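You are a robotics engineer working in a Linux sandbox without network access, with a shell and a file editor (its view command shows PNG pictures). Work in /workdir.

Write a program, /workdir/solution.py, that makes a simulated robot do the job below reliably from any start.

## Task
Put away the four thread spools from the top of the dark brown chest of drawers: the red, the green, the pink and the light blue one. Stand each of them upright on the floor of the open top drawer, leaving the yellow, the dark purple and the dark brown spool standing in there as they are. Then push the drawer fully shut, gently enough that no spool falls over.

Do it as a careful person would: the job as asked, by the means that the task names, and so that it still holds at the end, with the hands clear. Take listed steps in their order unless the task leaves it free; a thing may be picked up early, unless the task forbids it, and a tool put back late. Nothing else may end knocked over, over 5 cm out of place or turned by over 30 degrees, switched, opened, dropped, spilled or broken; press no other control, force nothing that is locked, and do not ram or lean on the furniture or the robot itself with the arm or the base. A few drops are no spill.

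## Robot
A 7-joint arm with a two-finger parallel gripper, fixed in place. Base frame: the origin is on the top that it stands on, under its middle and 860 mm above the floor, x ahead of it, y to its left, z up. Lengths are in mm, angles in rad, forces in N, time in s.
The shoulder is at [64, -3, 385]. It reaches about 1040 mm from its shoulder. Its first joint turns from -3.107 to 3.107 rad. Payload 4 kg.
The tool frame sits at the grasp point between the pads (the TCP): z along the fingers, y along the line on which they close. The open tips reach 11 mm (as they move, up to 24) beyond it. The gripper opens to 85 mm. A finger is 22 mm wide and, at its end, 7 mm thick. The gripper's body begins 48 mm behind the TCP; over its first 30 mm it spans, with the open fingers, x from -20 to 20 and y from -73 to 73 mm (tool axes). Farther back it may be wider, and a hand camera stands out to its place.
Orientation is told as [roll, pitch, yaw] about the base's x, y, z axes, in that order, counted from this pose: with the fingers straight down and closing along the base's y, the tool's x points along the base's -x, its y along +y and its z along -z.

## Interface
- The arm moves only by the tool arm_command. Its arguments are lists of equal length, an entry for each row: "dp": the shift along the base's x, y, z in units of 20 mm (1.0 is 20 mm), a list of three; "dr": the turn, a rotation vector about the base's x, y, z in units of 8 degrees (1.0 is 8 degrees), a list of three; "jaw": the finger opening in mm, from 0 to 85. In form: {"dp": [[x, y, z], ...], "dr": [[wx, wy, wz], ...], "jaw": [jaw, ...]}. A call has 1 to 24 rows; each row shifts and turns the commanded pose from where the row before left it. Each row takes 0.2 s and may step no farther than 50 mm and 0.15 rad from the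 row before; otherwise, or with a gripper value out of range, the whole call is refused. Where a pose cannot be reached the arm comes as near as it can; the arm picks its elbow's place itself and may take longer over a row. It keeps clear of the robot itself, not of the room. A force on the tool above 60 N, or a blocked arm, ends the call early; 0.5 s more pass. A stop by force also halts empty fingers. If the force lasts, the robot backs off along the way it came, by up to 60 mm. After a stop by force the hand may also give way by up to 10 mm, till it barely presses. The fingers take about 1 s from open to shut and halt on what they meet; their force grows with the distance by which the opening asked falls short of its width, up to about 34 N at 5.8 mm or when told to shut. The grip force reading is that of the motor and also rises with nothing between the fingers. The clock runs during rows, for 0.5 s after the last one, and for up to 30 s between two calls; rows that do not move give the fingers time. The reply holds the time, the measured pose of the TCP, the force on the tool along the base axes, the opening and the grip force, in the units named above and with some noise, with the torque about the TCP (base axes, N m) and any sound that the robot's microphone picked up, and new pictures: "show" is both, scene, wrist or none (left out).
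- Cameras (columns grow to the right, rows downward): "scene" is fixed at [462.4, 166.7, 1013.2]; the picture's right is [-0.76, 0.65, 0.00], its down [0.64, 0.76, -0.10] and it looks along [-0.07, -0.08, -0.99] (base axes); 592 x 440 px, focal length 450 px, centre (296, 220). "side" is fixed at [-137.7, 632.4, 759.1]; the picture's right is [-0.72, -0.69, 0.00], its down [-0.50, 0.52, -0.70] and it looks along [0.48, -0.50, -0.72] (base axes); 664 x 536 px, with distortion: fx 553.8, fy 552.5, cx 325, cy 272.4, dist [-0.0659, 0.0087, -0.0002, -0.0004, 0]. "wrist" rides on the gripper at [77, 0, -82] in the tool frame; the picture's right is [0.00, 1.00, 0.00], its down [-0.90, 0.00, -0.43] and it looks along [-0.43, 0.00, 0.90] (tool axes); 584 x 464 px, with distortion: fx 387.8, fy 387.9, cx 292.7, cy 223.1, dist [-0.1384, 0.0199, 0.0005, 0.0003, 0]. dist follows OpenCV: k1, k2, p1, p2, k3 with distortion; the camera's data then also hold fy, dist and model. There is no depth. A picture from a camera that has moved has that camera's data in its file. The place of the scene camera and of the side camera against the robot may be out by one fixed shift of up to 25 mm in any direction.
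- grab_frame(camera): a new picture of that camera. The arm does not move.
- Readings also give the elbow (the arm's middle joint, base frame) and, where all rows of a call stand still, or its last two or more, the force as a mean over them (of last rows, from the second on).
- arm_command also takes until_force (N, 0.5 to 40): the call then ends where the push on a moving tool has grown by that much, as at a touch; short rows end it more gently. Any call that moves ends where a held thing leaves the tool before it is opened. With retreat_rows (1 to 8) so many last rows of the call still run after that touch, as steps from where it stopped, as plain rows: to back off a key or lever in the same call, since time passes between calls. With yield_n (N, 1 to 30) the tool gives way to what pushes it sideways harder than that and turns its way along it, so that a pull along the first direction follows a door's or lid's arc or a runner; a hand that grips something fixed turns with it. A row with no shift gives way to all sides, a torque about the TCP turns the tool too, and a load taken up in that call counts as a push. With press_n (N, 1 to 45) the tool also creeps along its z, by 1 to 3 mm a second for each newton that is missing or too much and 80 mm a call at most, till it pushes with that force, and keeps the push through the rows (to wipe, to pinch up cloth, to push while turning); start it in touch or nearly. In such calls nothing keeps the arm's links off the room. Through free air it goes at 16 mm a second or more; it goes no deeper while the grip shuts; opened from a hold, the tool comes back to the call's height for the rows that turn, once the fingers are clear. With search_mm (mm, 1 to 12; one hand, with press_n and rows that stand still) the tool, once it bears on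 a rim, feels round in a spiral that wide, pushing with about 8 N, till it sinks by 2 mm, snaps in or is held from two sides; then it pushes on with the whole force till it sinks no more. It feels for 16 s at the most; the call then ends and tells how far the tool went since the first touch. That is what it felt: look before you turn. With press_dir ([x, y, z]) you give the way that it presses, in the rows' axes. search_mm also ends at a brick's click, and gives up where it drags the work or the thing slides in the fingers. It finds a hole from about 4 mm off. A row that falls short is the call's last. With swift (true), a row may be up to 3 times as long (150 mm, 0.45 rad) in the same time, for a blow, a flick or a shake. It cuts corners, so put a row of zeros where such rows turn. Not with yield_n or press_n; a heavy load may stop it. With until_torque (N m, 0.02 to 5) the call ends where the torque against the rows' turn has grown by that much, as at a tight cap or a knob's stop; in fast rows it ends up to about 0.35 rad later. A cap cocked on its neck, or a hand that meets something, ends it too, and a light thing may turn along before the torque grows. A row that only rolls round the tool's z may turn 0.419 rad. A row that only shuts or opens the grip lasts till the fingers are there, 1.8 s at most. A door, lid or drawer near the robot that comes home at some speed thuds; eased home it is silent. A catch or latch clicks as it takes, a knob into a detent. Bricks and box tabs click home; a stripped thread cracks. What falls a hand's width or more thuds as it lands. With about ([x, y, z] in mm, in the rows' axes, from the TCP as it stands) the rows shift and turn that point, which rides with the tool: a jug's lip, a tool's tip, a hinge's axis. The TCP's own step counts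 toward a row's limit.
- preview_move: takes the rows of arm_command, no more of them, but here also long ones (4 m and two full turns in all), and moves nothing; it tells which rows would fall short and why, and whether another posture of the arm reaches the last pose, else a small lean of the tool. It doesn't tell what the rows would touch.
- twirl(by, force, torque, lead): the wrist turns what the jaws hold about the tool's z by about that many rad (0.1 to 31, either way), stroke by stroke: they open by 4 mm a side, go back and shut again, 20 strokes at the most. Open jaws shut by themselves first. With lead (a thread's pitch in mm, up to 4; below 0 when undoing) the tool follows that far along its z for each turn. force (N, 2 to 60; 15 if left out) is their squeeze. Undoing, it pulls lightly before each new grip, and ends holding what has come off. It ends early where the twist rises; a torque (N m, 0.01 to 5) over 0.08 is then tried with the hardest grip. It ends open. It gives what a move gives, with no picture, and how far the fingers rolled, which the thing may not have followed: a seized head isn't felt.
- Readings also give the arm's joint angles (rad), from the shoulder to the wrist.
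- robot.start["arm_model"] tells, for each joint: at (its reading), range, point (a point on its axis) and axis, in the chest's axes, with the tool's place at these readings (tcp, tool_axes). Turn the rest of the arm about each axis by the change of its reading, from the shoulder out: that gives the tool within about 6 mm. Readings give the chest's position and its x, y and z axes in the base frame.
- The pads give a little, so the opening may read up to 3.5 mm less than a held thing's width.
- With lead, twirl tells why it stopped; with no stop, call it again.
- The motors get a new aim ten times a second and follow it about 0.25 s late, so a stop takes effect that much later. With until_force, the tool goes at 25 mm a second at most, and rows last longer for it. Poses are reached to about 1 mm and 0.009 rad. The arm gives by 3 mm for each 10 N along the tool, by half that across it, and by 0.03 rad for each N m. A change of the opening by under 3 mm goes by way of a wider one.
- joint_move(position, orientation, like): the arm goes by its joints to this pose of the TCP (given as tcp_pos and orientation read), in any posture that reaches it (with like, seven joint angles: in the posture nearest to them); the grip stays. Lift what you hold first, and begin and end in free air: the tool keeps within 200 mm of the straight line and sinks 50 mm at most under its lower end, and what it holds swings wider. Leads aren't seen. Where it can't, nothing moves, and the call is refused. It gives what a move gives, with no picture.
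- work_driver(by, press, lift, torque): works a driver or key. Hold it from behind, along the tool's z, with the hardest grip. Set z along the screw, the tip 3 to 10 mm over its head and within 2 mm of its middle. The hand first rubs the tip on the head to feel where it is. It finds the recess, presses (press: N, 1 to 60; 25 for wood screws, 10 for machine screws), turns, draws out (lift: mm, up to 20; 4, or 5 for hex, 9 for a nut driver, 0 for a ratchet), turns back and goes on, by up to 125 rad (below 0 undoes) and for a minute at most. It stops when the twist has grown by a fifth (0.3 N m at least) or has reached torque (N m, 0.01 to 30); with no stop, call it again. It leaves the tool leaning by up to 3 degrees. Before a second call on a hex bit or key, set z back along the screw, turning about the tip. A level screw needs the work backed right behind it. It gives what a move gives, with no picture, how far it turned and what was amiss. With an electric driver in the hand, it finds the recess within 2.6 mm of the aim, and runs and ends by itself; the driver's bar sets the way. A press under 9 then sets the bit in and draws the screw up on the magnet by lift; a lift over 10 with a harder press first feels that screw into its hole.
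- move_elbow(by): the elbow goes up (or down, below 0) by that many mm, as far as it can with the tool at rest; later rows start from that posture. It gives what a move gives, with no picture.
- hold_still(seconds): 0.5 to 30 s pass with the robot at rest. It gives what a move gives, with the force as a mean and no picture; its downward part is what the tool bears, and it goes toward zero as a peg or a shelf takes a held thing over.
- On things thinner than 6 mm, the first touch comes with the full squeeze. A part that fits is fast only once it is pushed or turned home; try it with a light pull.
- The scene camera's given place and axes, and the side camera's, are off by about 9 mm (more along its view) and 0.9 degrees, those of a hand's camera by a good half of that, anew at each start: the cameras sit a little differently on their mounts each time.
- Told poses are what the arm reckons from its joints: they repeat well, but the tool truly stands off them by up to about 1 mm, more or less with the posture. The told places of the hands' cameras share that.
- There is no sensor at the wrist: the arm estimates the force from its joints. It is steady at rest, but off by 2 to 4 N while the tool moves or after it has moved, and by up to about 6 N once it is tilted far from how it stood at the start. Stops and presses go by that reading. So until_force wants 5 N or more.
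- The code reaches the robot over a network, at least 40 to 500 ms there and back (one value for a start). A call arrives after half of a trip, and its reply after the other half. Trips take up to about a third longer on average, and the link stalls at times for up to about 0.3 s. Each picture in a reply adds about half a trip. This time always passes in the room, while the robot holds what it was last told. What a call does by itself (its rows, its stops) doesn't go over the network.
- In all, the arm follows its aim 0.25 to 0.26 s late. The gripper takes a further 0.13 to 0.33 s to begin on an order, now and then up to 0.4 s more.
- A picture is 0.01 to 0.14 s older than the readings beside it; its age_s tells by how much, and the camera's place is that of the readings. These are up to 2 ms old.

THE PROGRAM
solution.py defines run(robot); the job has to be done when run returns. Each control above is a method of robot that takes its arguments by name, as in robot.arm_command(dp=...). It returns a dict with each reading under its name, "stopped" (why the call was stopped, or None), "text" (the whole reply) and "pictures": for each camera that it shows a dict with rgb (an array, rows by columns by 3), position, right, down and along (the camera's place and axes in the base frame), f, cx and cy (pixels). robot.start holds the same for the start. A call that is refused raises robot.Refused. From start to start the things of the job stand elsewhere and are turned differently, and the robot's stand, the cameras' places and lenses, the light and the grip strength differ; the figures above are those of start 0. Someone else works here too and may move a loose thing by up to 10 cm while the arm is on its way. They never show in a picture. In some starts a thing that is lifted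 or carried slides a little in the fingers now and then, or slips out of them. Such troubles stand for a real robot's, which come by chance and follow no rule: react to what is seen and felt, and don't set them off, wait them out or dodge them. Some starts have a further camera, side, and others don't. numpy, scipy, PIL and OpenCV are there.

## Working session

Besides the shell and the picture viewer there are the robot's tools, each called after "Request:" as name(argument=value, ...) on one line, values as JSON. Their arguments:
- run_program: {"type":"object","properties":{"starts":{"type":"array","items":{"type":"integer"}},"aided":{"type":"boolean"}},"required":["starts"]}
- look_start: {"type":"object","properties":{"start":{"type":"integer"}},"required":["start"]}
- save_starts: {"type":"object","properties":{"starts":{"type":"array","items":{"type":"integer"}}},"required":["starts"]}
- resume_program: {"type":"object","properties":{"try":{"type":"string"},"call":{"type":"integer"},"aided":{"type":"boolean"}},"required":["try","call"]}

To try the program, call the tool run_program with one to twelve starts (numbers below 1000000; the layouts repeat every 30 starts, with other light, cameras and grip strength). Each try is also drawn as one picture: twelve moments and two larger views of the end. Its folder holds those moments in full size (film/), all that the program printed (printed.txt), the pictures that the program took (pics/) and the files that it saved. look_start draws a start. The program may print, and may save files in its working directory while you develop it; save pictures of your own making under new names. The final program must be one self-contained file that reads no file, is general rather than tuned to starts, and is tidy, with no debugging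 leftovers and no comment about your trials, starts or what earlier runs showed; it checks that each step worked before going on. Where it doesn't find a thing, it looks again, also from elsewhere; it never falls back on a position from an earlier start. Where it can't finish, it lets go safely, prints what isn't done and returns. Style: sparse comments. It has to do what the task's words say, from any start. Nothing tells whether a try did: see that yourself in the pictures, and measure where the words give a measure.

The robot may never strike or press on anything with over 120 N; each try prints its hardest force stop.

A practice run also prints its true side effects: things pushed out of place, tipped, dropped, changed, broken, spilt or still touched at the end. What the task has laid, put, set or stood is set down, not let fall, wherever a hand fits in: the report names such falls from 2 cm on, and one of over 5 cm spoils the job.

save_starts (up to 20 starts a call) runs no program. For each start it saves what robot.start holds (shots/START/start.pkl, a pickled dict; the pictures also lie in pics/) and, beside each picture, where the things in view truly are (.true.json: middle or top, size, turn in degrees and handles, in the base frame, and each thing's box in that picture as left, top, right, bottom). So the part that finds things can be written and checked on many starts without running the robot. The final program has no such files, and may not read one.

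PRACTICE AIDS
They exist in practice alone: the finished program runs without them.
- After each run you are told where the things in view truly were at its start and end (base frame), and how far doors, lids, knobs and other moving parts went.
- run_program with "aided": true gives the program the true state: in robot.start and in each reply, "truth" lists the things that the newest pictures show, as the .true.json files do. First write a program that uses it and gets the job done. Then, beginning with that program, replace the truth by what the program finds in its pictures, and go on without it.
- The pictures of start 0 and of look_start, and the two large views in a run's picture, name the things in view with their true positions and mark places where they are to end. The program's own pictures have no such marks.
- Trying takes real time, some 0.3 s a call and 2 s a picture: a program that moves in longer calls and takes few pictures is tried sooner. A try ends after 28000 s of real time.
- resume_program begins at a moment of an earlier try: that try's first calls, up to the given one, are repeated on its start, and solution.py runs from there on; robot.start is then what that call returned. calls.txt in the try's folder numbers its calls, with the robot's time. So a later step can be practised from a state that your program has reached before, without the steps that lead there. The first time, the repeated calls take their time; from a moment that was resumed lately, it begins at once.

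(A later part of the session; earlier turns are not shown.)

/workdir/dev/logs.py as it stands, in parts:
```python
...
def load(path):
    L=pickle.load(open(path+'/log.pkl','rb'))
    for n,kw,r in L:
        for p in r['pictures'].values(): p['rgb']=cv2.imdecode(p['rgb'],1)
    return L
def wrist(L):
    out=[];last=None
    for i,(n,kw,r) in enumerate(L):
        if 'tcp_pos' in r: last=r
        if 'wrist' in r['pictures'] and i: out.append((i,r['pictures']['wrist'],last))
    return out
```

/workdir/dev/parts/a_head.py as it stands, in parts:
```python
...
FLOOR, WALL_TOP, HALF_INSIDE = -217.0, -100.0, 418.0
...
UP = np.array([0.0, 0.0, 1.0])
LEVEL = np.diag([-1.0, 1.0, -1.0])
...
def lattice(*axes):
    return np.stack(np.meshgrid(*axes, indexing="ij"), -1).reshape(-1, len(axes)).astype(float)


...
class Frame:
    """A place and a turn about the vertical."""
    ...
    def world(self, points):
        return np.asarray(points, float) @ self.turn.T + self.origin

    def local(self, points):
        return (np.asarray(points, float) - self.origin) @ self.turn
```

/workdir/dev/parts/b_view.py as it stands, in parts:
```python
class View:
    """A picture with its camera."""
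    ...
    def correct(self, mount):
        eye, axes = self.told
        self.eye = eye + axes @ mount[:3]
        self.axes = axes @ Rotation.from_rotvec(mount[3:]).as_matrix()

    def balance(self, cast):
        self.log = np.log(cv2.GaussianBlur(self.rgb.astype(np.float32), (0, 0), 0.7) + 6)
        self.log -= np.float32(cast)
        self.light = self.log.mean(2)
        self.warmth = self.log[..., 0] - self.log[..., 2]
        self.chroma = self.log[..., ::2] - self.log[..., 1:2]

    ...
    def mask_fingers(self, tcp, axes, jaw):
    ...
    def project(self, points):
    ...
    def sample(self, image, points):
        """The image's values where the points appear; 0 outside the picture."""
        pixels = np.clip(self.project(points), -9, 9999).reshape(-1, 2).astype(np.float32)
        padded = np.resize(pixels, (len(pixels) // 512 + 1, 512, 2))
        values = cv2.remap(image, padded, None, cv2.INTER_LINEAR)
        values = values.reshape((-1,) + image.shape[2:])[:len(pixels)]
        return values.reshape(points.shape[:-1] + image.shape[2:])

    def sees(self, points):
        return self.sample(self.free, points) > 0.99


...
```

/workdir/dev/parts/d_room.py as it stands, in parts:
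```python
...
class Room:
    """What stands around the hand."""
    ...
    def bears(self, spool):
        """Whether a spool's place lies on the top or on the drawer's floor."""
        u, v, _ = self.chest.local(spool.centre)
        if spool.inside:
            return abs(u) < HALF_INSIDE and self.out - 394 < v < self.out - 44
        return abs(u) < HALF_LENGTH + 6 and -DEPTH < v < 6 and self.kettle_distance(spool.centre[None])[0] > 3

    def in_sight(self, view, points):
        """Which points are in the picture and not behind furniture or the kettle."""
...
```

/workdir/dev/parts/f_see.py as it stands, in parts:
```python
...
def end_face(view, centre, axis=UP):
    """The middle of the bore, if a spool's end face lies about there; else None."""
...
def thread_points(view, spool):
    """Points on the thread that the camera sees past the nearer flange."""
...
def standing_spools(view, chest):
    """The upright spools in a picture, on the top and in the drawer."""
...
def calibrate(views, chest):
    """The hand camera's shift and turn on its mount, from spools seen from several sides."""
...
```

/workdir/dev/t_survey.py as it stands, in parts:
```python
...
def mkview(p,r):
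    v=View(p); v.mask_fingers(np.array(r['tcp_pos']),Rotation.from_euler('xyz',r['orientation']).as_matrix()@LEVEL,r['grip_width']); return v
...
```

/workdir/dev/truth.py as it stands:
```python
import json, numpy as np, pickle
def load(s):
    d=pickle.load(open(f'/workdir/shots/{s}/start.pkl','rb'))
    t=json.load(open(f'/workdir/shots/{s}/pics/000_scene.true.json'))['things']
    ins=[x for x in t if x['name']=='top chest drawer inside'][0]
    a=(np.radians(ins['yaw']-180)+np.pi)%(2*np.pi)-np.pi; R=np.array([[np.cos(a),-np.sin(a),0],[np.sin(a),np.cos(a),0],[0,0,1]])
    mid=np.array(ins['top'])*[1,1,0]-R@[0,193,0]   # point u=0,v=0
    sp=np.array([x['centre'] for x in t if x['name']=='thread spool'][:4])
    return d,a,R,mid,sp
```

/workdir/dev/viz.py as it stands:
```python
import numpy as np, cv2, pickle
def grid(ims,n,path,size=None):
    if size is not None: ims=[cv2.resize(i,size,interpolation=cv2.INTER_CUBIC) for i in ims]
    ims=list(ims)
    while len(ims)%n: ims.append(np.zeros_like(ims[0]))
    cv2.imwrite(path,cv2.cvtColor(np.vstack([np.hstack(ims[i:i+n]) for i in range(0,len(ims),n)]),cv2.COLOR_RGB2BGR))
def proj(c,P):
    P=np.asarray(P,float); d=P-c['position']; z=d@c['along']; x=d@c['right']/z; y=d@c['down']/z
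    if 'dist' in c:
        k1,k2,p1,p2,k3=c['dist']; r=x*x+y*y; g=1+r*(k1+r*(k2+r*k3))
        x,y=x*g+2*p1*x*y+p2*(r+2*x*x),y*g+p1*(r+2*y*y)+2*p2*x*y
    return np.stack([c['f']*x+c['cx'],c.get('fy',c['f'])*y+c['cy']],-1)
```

View /tmp/g.png

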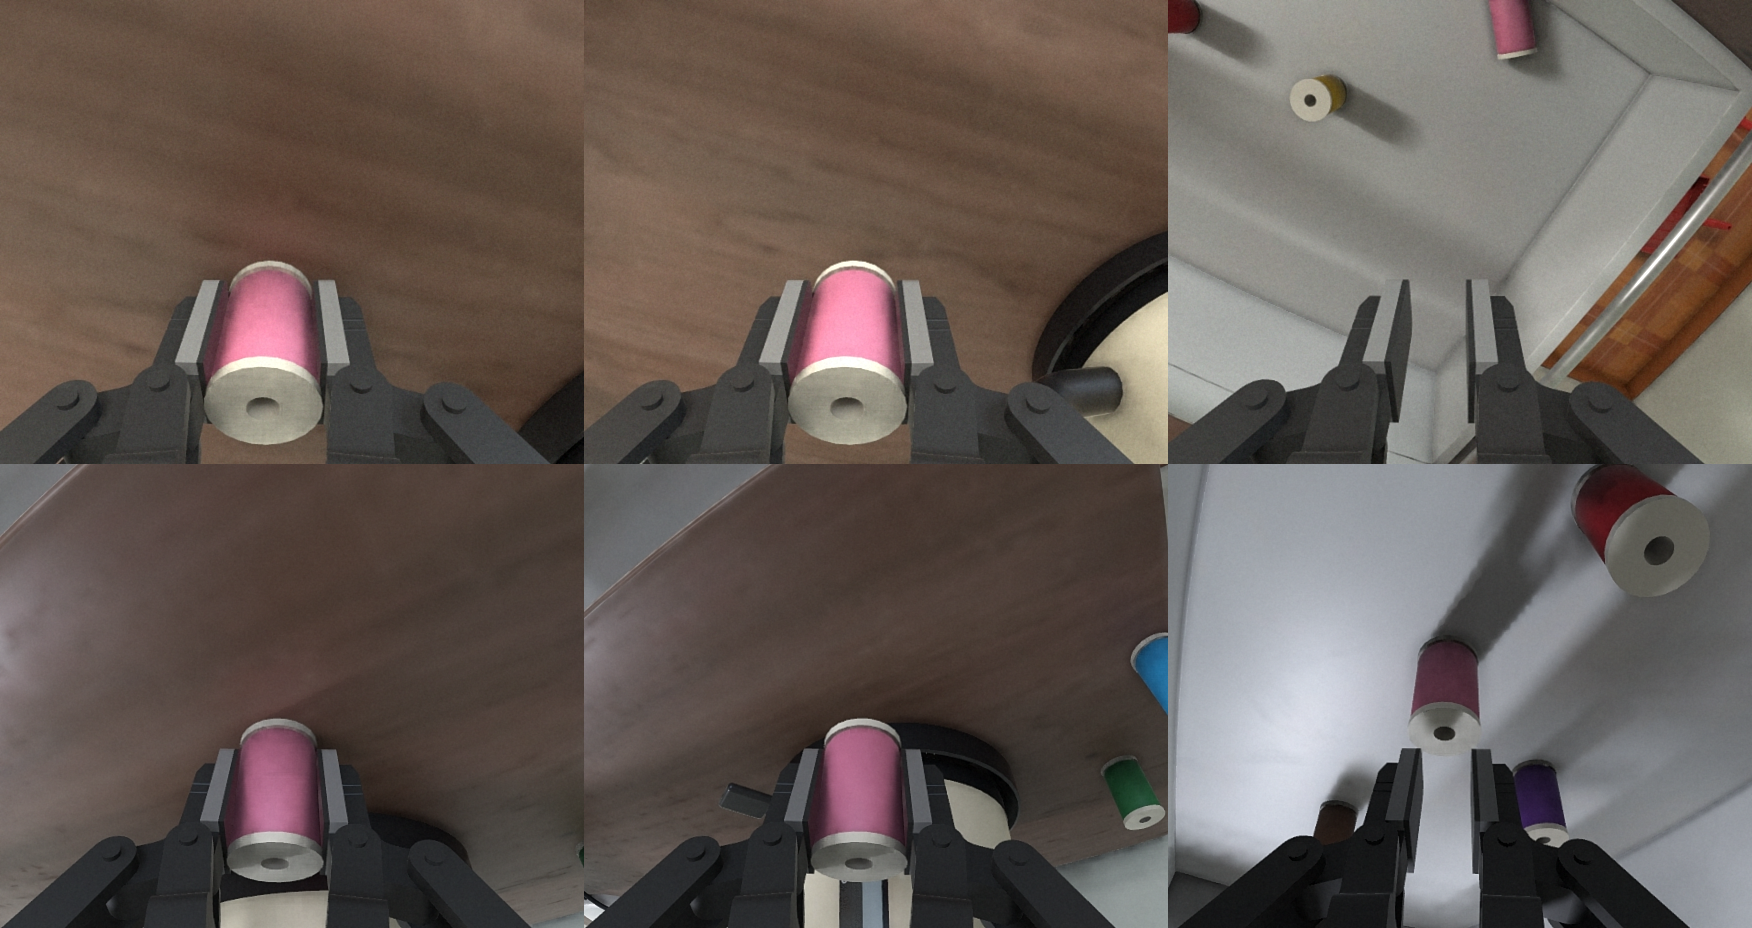

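```bash
cd /workdir && cat > /tmp/a.py <<'E'
import sys,glob,json; sys.path.insert(0,'dev')
exec(open('dev/t_survey.py').read().split("if __name__")[0])
import viz
ims=[]
for run in sorted(glob.glob('runs/00[78]_*')):
    L=logs.load(run)
    for i,p,r in logs.wrist(L):
        if 25<r['tcp_pos'][2]<33 and r['grip_width']>45:
            v=mkview(p,r); c=np.array(r['tcp_pos']); c[2]=45
            if end_face(v,c) is None: ims.append(p['rgb'][200:464,150:434]); print(run,i)
viz.grid(ims,4,'/tmp/g.png')
for s in range(30):
    d,a,R,mid,sp=truth.load(s); T=Frame(*(mid+R@[0,110,0])[:2],a)
    for cam in ('scene','side'):
        try: t=json.load(open(f'shots/{s}/pics/000_{cam}.true.json'))['things']
        except: continue
        for x in t:
            if ('lamp' in x['name'] or 'cord' in x['name']) and s in (0,2,3,5): print(s,x['name'],T.local(x.get('centre',x.get('top'))).round(),x.get('size'))
E
python3 /tmp/a.py
```

```text
runs/007_start6 39
runs/007_start6 56
runs/007_start6 77
runs/008_start1 42
runs/008_start11 22
runs/008_start11 33
runs/008_start11 50
runs/008_start11 68
runs/008_start11 86
runs/008_start17 22
runs/008_start17 40
runs/008_start17 58
runs/008_start4 22
runs/008_start4 39
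runs/008_start4 76
3 kettle base cord [ 128. -396.   23.] None
3 desk lamp plug [ -80. -448.  140.] [36.0, 40.0, 43.0]
3 desk lamp cord [-152. -336.   38.] None
3 kettle base cord [ 128. -396.   23.] None
3 desk lamp plug [ -80. -448.  140.] [36.0, 40.0, 43.0]
3 desk lamp cord [-152. -336.   38.] None
```

View /tmp/g.png

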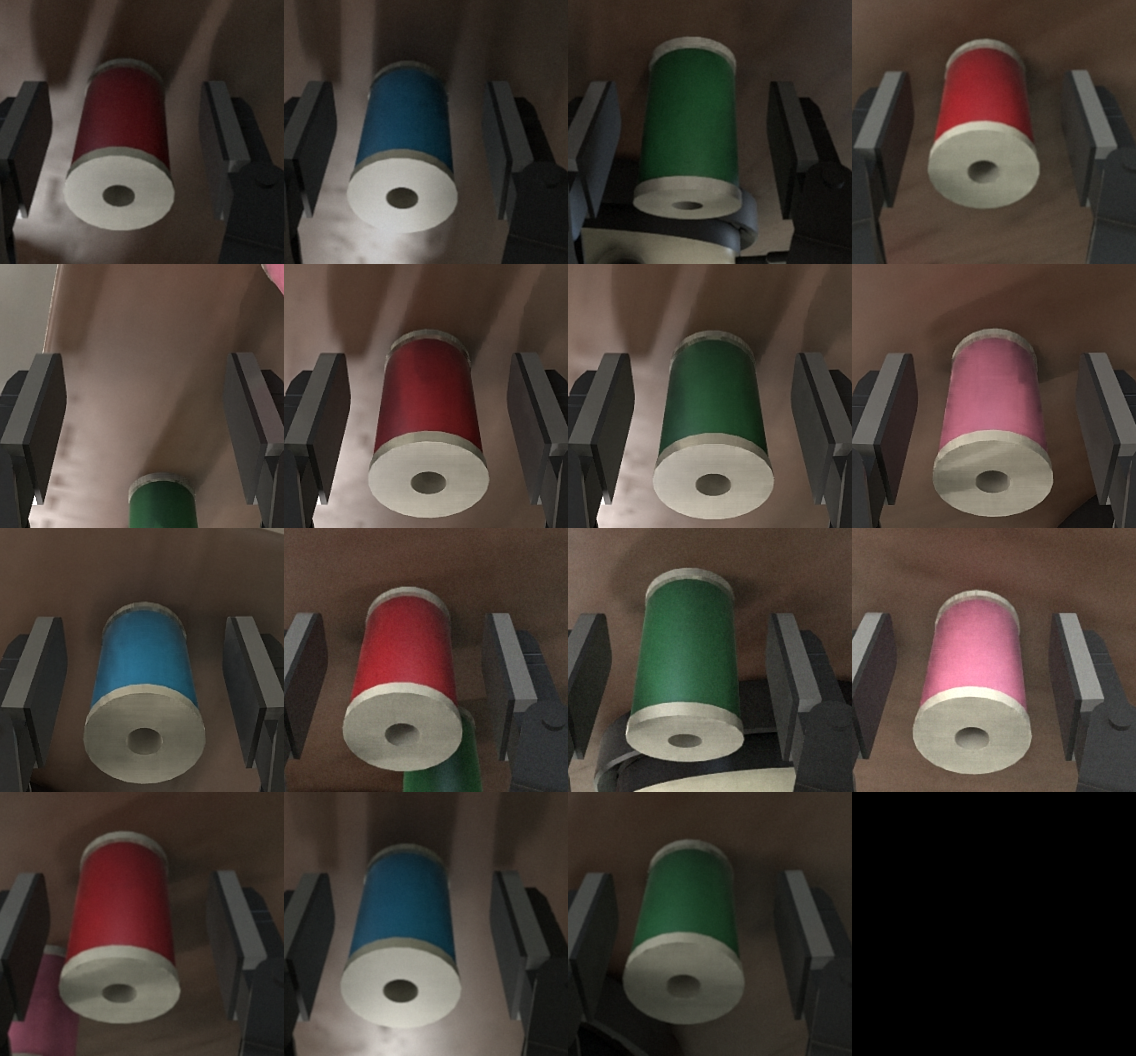

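View /workdir/runs/008_start2/film.png

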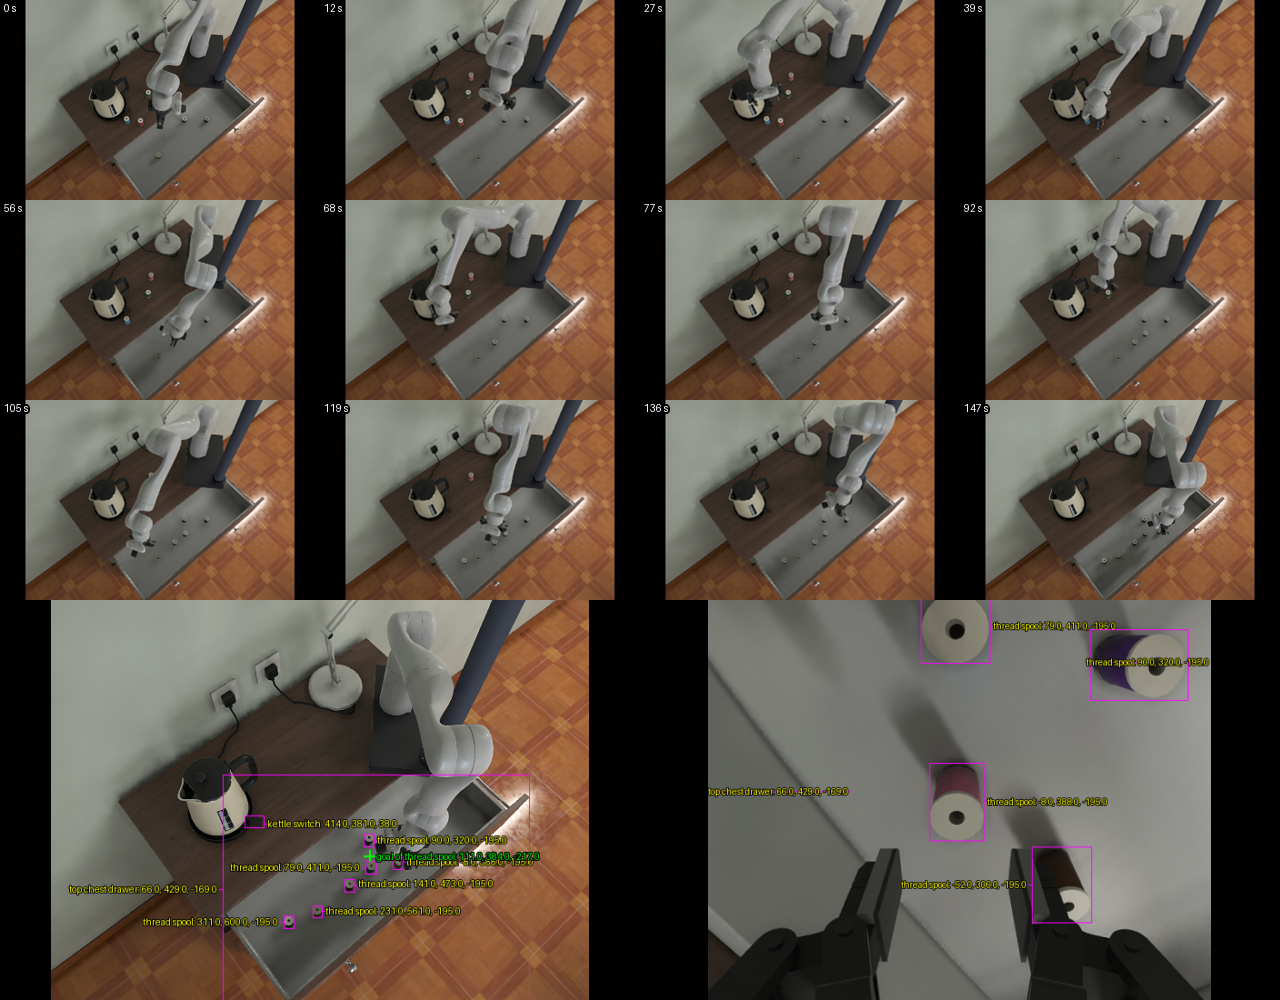

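```bash
cd /workdir && cat > dev/replay.py <<'E'
import sys,time,glob,json,os,pickle; sys.path.insert(0,'/workdir/dev')
exec(''.join(open(f).read() for f in sorted(glob.glob('/workdir/dev/parts/[a-f]_*.py'))))
import truth,logs,viz
np.set_printoptions(suppress=True,linewidth=160)
def mkview(p,r):
    v=View(p); v.mask_fingers(np.array(r['tcp_pos']),Rotation.from_euler('xyz',r['orientation']).as_matrix()@LEVEL,r['grip_width']); return v
def pose_of(r):
    axes=Rotation.from_euler('xyz',r['orientation']).as_matrix()@LEVEL
    return np.r_[r['tcp_pos'],np.arctan2(axes[0,1],-axes[1,1]),np.arctan2(-axes[2,0],-axes[2,2])]
def session(run):
    """room, log, generator of (call, view, reading)"""
    s=int(run.split('start')[1].strip('/')); d,a,R,mid,sp=truth.load(s%30); T=Frame(*(mid+R@[0,110,0])[:2],a)
    L=logs.load(run); W=logs.wrist(L); f=run+'/cal.pkl'
    if not os.path.exists(f):
        V=[mkview(p,r) for i,p,r in W[:6]]
        floor=T.world(lattice(range(-150,330,15),range(60,200,15),[FLOOR]))
        g=np.vstack([v.sample(v.log,floor)[v.sees(floor)] for v in V[:2]]); cast=np.median(g-g.mean(1,keepdims=True),0)-[0.02,0.01,-0.03]
        for v in V: v.balance(cast)
        pickle.dump((cast,calibrate(V,T)),open(f,'wb'))
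    cast,m=pickle.load(open(f,'rb'))
    room=Room(T); room.kettle=Frame(*T.world([268,-230,0])[:2],a+np.pi); room.truth=sp
    def gen():
        for i,p,r in W:
            v=mkview(p,r); v.balance(cast); v.correct(m); yield i,v,r
    return room,L,gen()
E
cat > /tmp/a.py <<'E'
exec(open('dev/replay.py').read())
S={}
for run in sorted(glob.glob('runs/00[78]_*')):
    room,L,G=session(run)
    for i,v,r in G:
        for x in standing_spools(v,room.chest):
            if x.colour and room.bears(x): S.setdefault(x.colour,[]).append(v.sample(v.chroma,thread_points(v,x))[::3])
        for nm,P in (('wood',lattice(range(-100,460,40),range(-300,0,40),[0])),('grey',lattice(range(-400,410,40),range(-80,250,40),[FLOOR]))):
            P=room.chest.world(P); P=P[room.in_sight(v,P+UP*2)]
            if len(P): S.setdefault(nm,[]).append(v.sample(v.chroma,P))
pickle.dump(S,open('/tmp/S.pkl','wb'))
im=np.full((900,1100,3),255,np.uint8)
C={'wood':(140,90,40),'grey':(120,120,120),'red':(255,0,0),'green':(0,150,0),'pink':(255,120,200),'light blue':(0,170,255),'yellow':(220,200,0),'dark purple':(90,0,160),'dark brown':(0,0,0)}
def px(c): return int(450+c[0]*260),int(330-c[1]*260)
for t in np.arange(-2,2.6,.5): cv2.line(im,px((t,-3)),px((t,3)),(220,220,220) if t else (0,0,0)); cv2.line(im,px((-3,t)),px((3,t)),(220,220,220) if t else (0,0,0))
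for k,c in C.items():
    X=np.vstack(S[k]); print(k,len(X),np.percentile(X,[2,10,50,90,98],axis=0).round(2).T.tolist())
    for p in X[np.random.permutation(len(X))[:3000]]: cv2.circle(im,px(p),1,c,-1)
viz.grid([im],1,'/tmp/g.png')
E
time python3 /tmp/a.py
```

```text
wood 6181 [[-0.04, 0.11, 0.2, 0.25, 0.3], [-0.22, -0.19, -0.16, -0.09, 0.09]]
grey 12197 [[-0.01, 0.0, 0.01, 0.2, 0.35], [-0.26, -0.15, -0.04, -0.03, -0.02]]
red 2536 [[0.26, 0.5, 0.92, 1.21, 1.33], [-0.11, -0.06, 0.01, 0.11, 0.14]]
green 2042 [[-0.75, -0.68, -0.49, -0.23, -0.14], [-0.52, -0.47, -0.37, -0.25, -0.17]]
pink 1958 [[0.3, 0.38, 0.5, 0.55, 0.56], [-0.0, 0.06, 0.13, 0.19, 0.22]]
light blue 1331 [[-1.01, -0.93, -0.67, -0.35, -0.23], [0.09, 0.14, 0.23, 0.29, 0.3]]
yellow 1438 [[0.11, 0.13, 0.19, 0.21, 0.23], [-1.19, -1.09, -0.76, -0.39, -0.15]]
dark purple 1107 [[0.09, 0.12, 0.25, 0.38, 0.43], [-0.02, 0.15, 0.42, 0.62, 0.73]]
dark brown 2329 [[0.01, 0.08, 0.2, 0.29, 0.36], [-0.75, -0.27, -0.18, -0.08, -0.04]]
real	1m4.560s
user	1m59.902s
sys	0m4.624s
```

View /tmp/g.png

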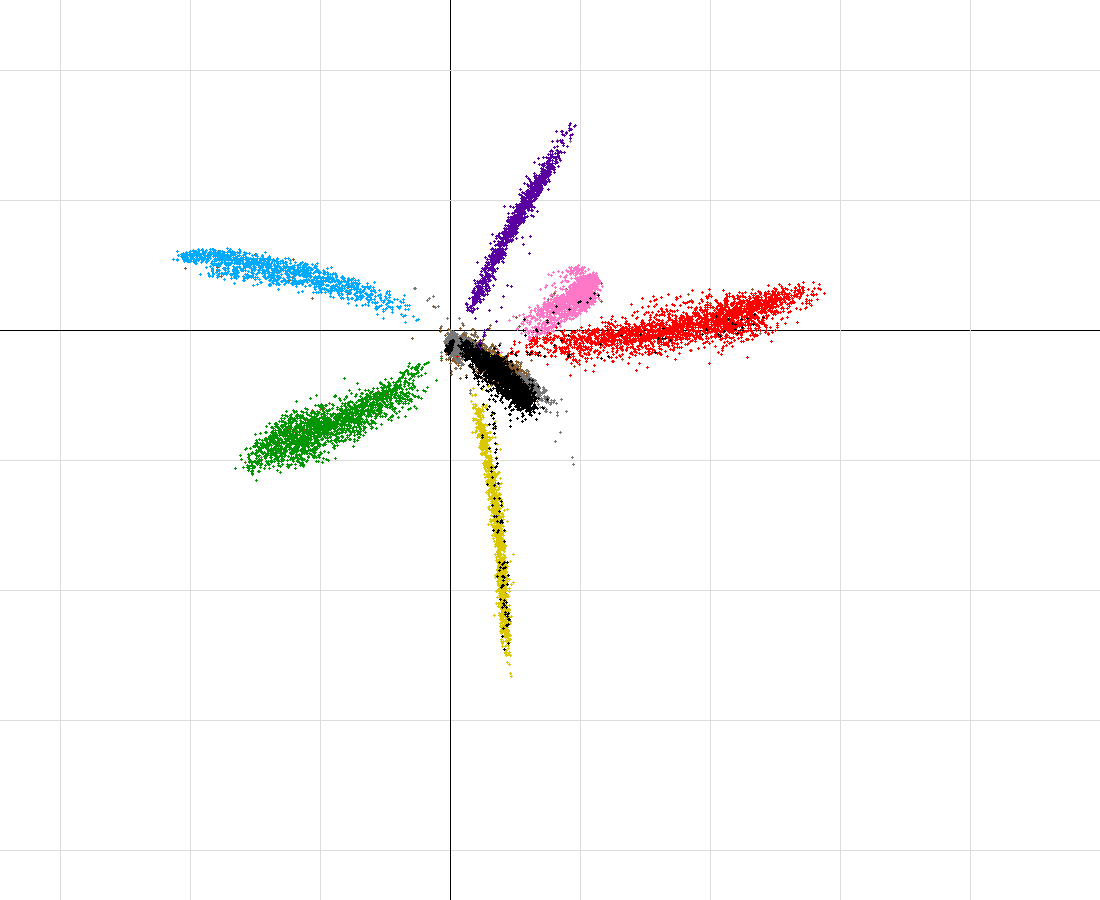

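```bash
cd /workdir && cat > /tmp/a.py <<'E'
exec(open('dev/replay.py').read())
rows=[];F=[]
for run in sorted(glob.glob('runs/00[78]_*')):
    L=logs.load(run); cur=[]
    for i,p,r in logs.wrist(L):
        if 23<r['grip_width']<29: cur.append(p['rgb'])
        elif cur:
            if len(cur)==4:
                c=int(p['cx']); rows.append(np.hstack([cur[k][230:460,c-22:c+22] for k in (0,2)]+[np.zeros((230,8,3),np.uint8)]))
            cur=[]
viz.grid(rows,16,'/tmp/g.png')
for run in ('runs/007_start6','runs/008_start17'):
    room,L,G=session(run)
    for i,v,r in G:
        for x in standing_spools(v,room.chest):
            if not x.inside and room.bears(x) and np.linalg.norm(room.truth-x.centre,axis=1).min()>10:
                c=v.project(x.centre+UP*22.5); print(run,i,x.centre.round(),x.colour,room.in_sight(v,x.centre+UP*22.5)); F.append(cv2.getRectSubPix(v.rgb,(160,160),tuple(map(float,c))))
viz.grid(F,6,'/tmp/h.png',(240,240))
E
time python3 /tmp/a.py
```

```text
runs/008_start17 14 [  95. -239.   22.] dark brown True
real	0m10.827s
user	0m18.873s
sys	0m0.547s
```

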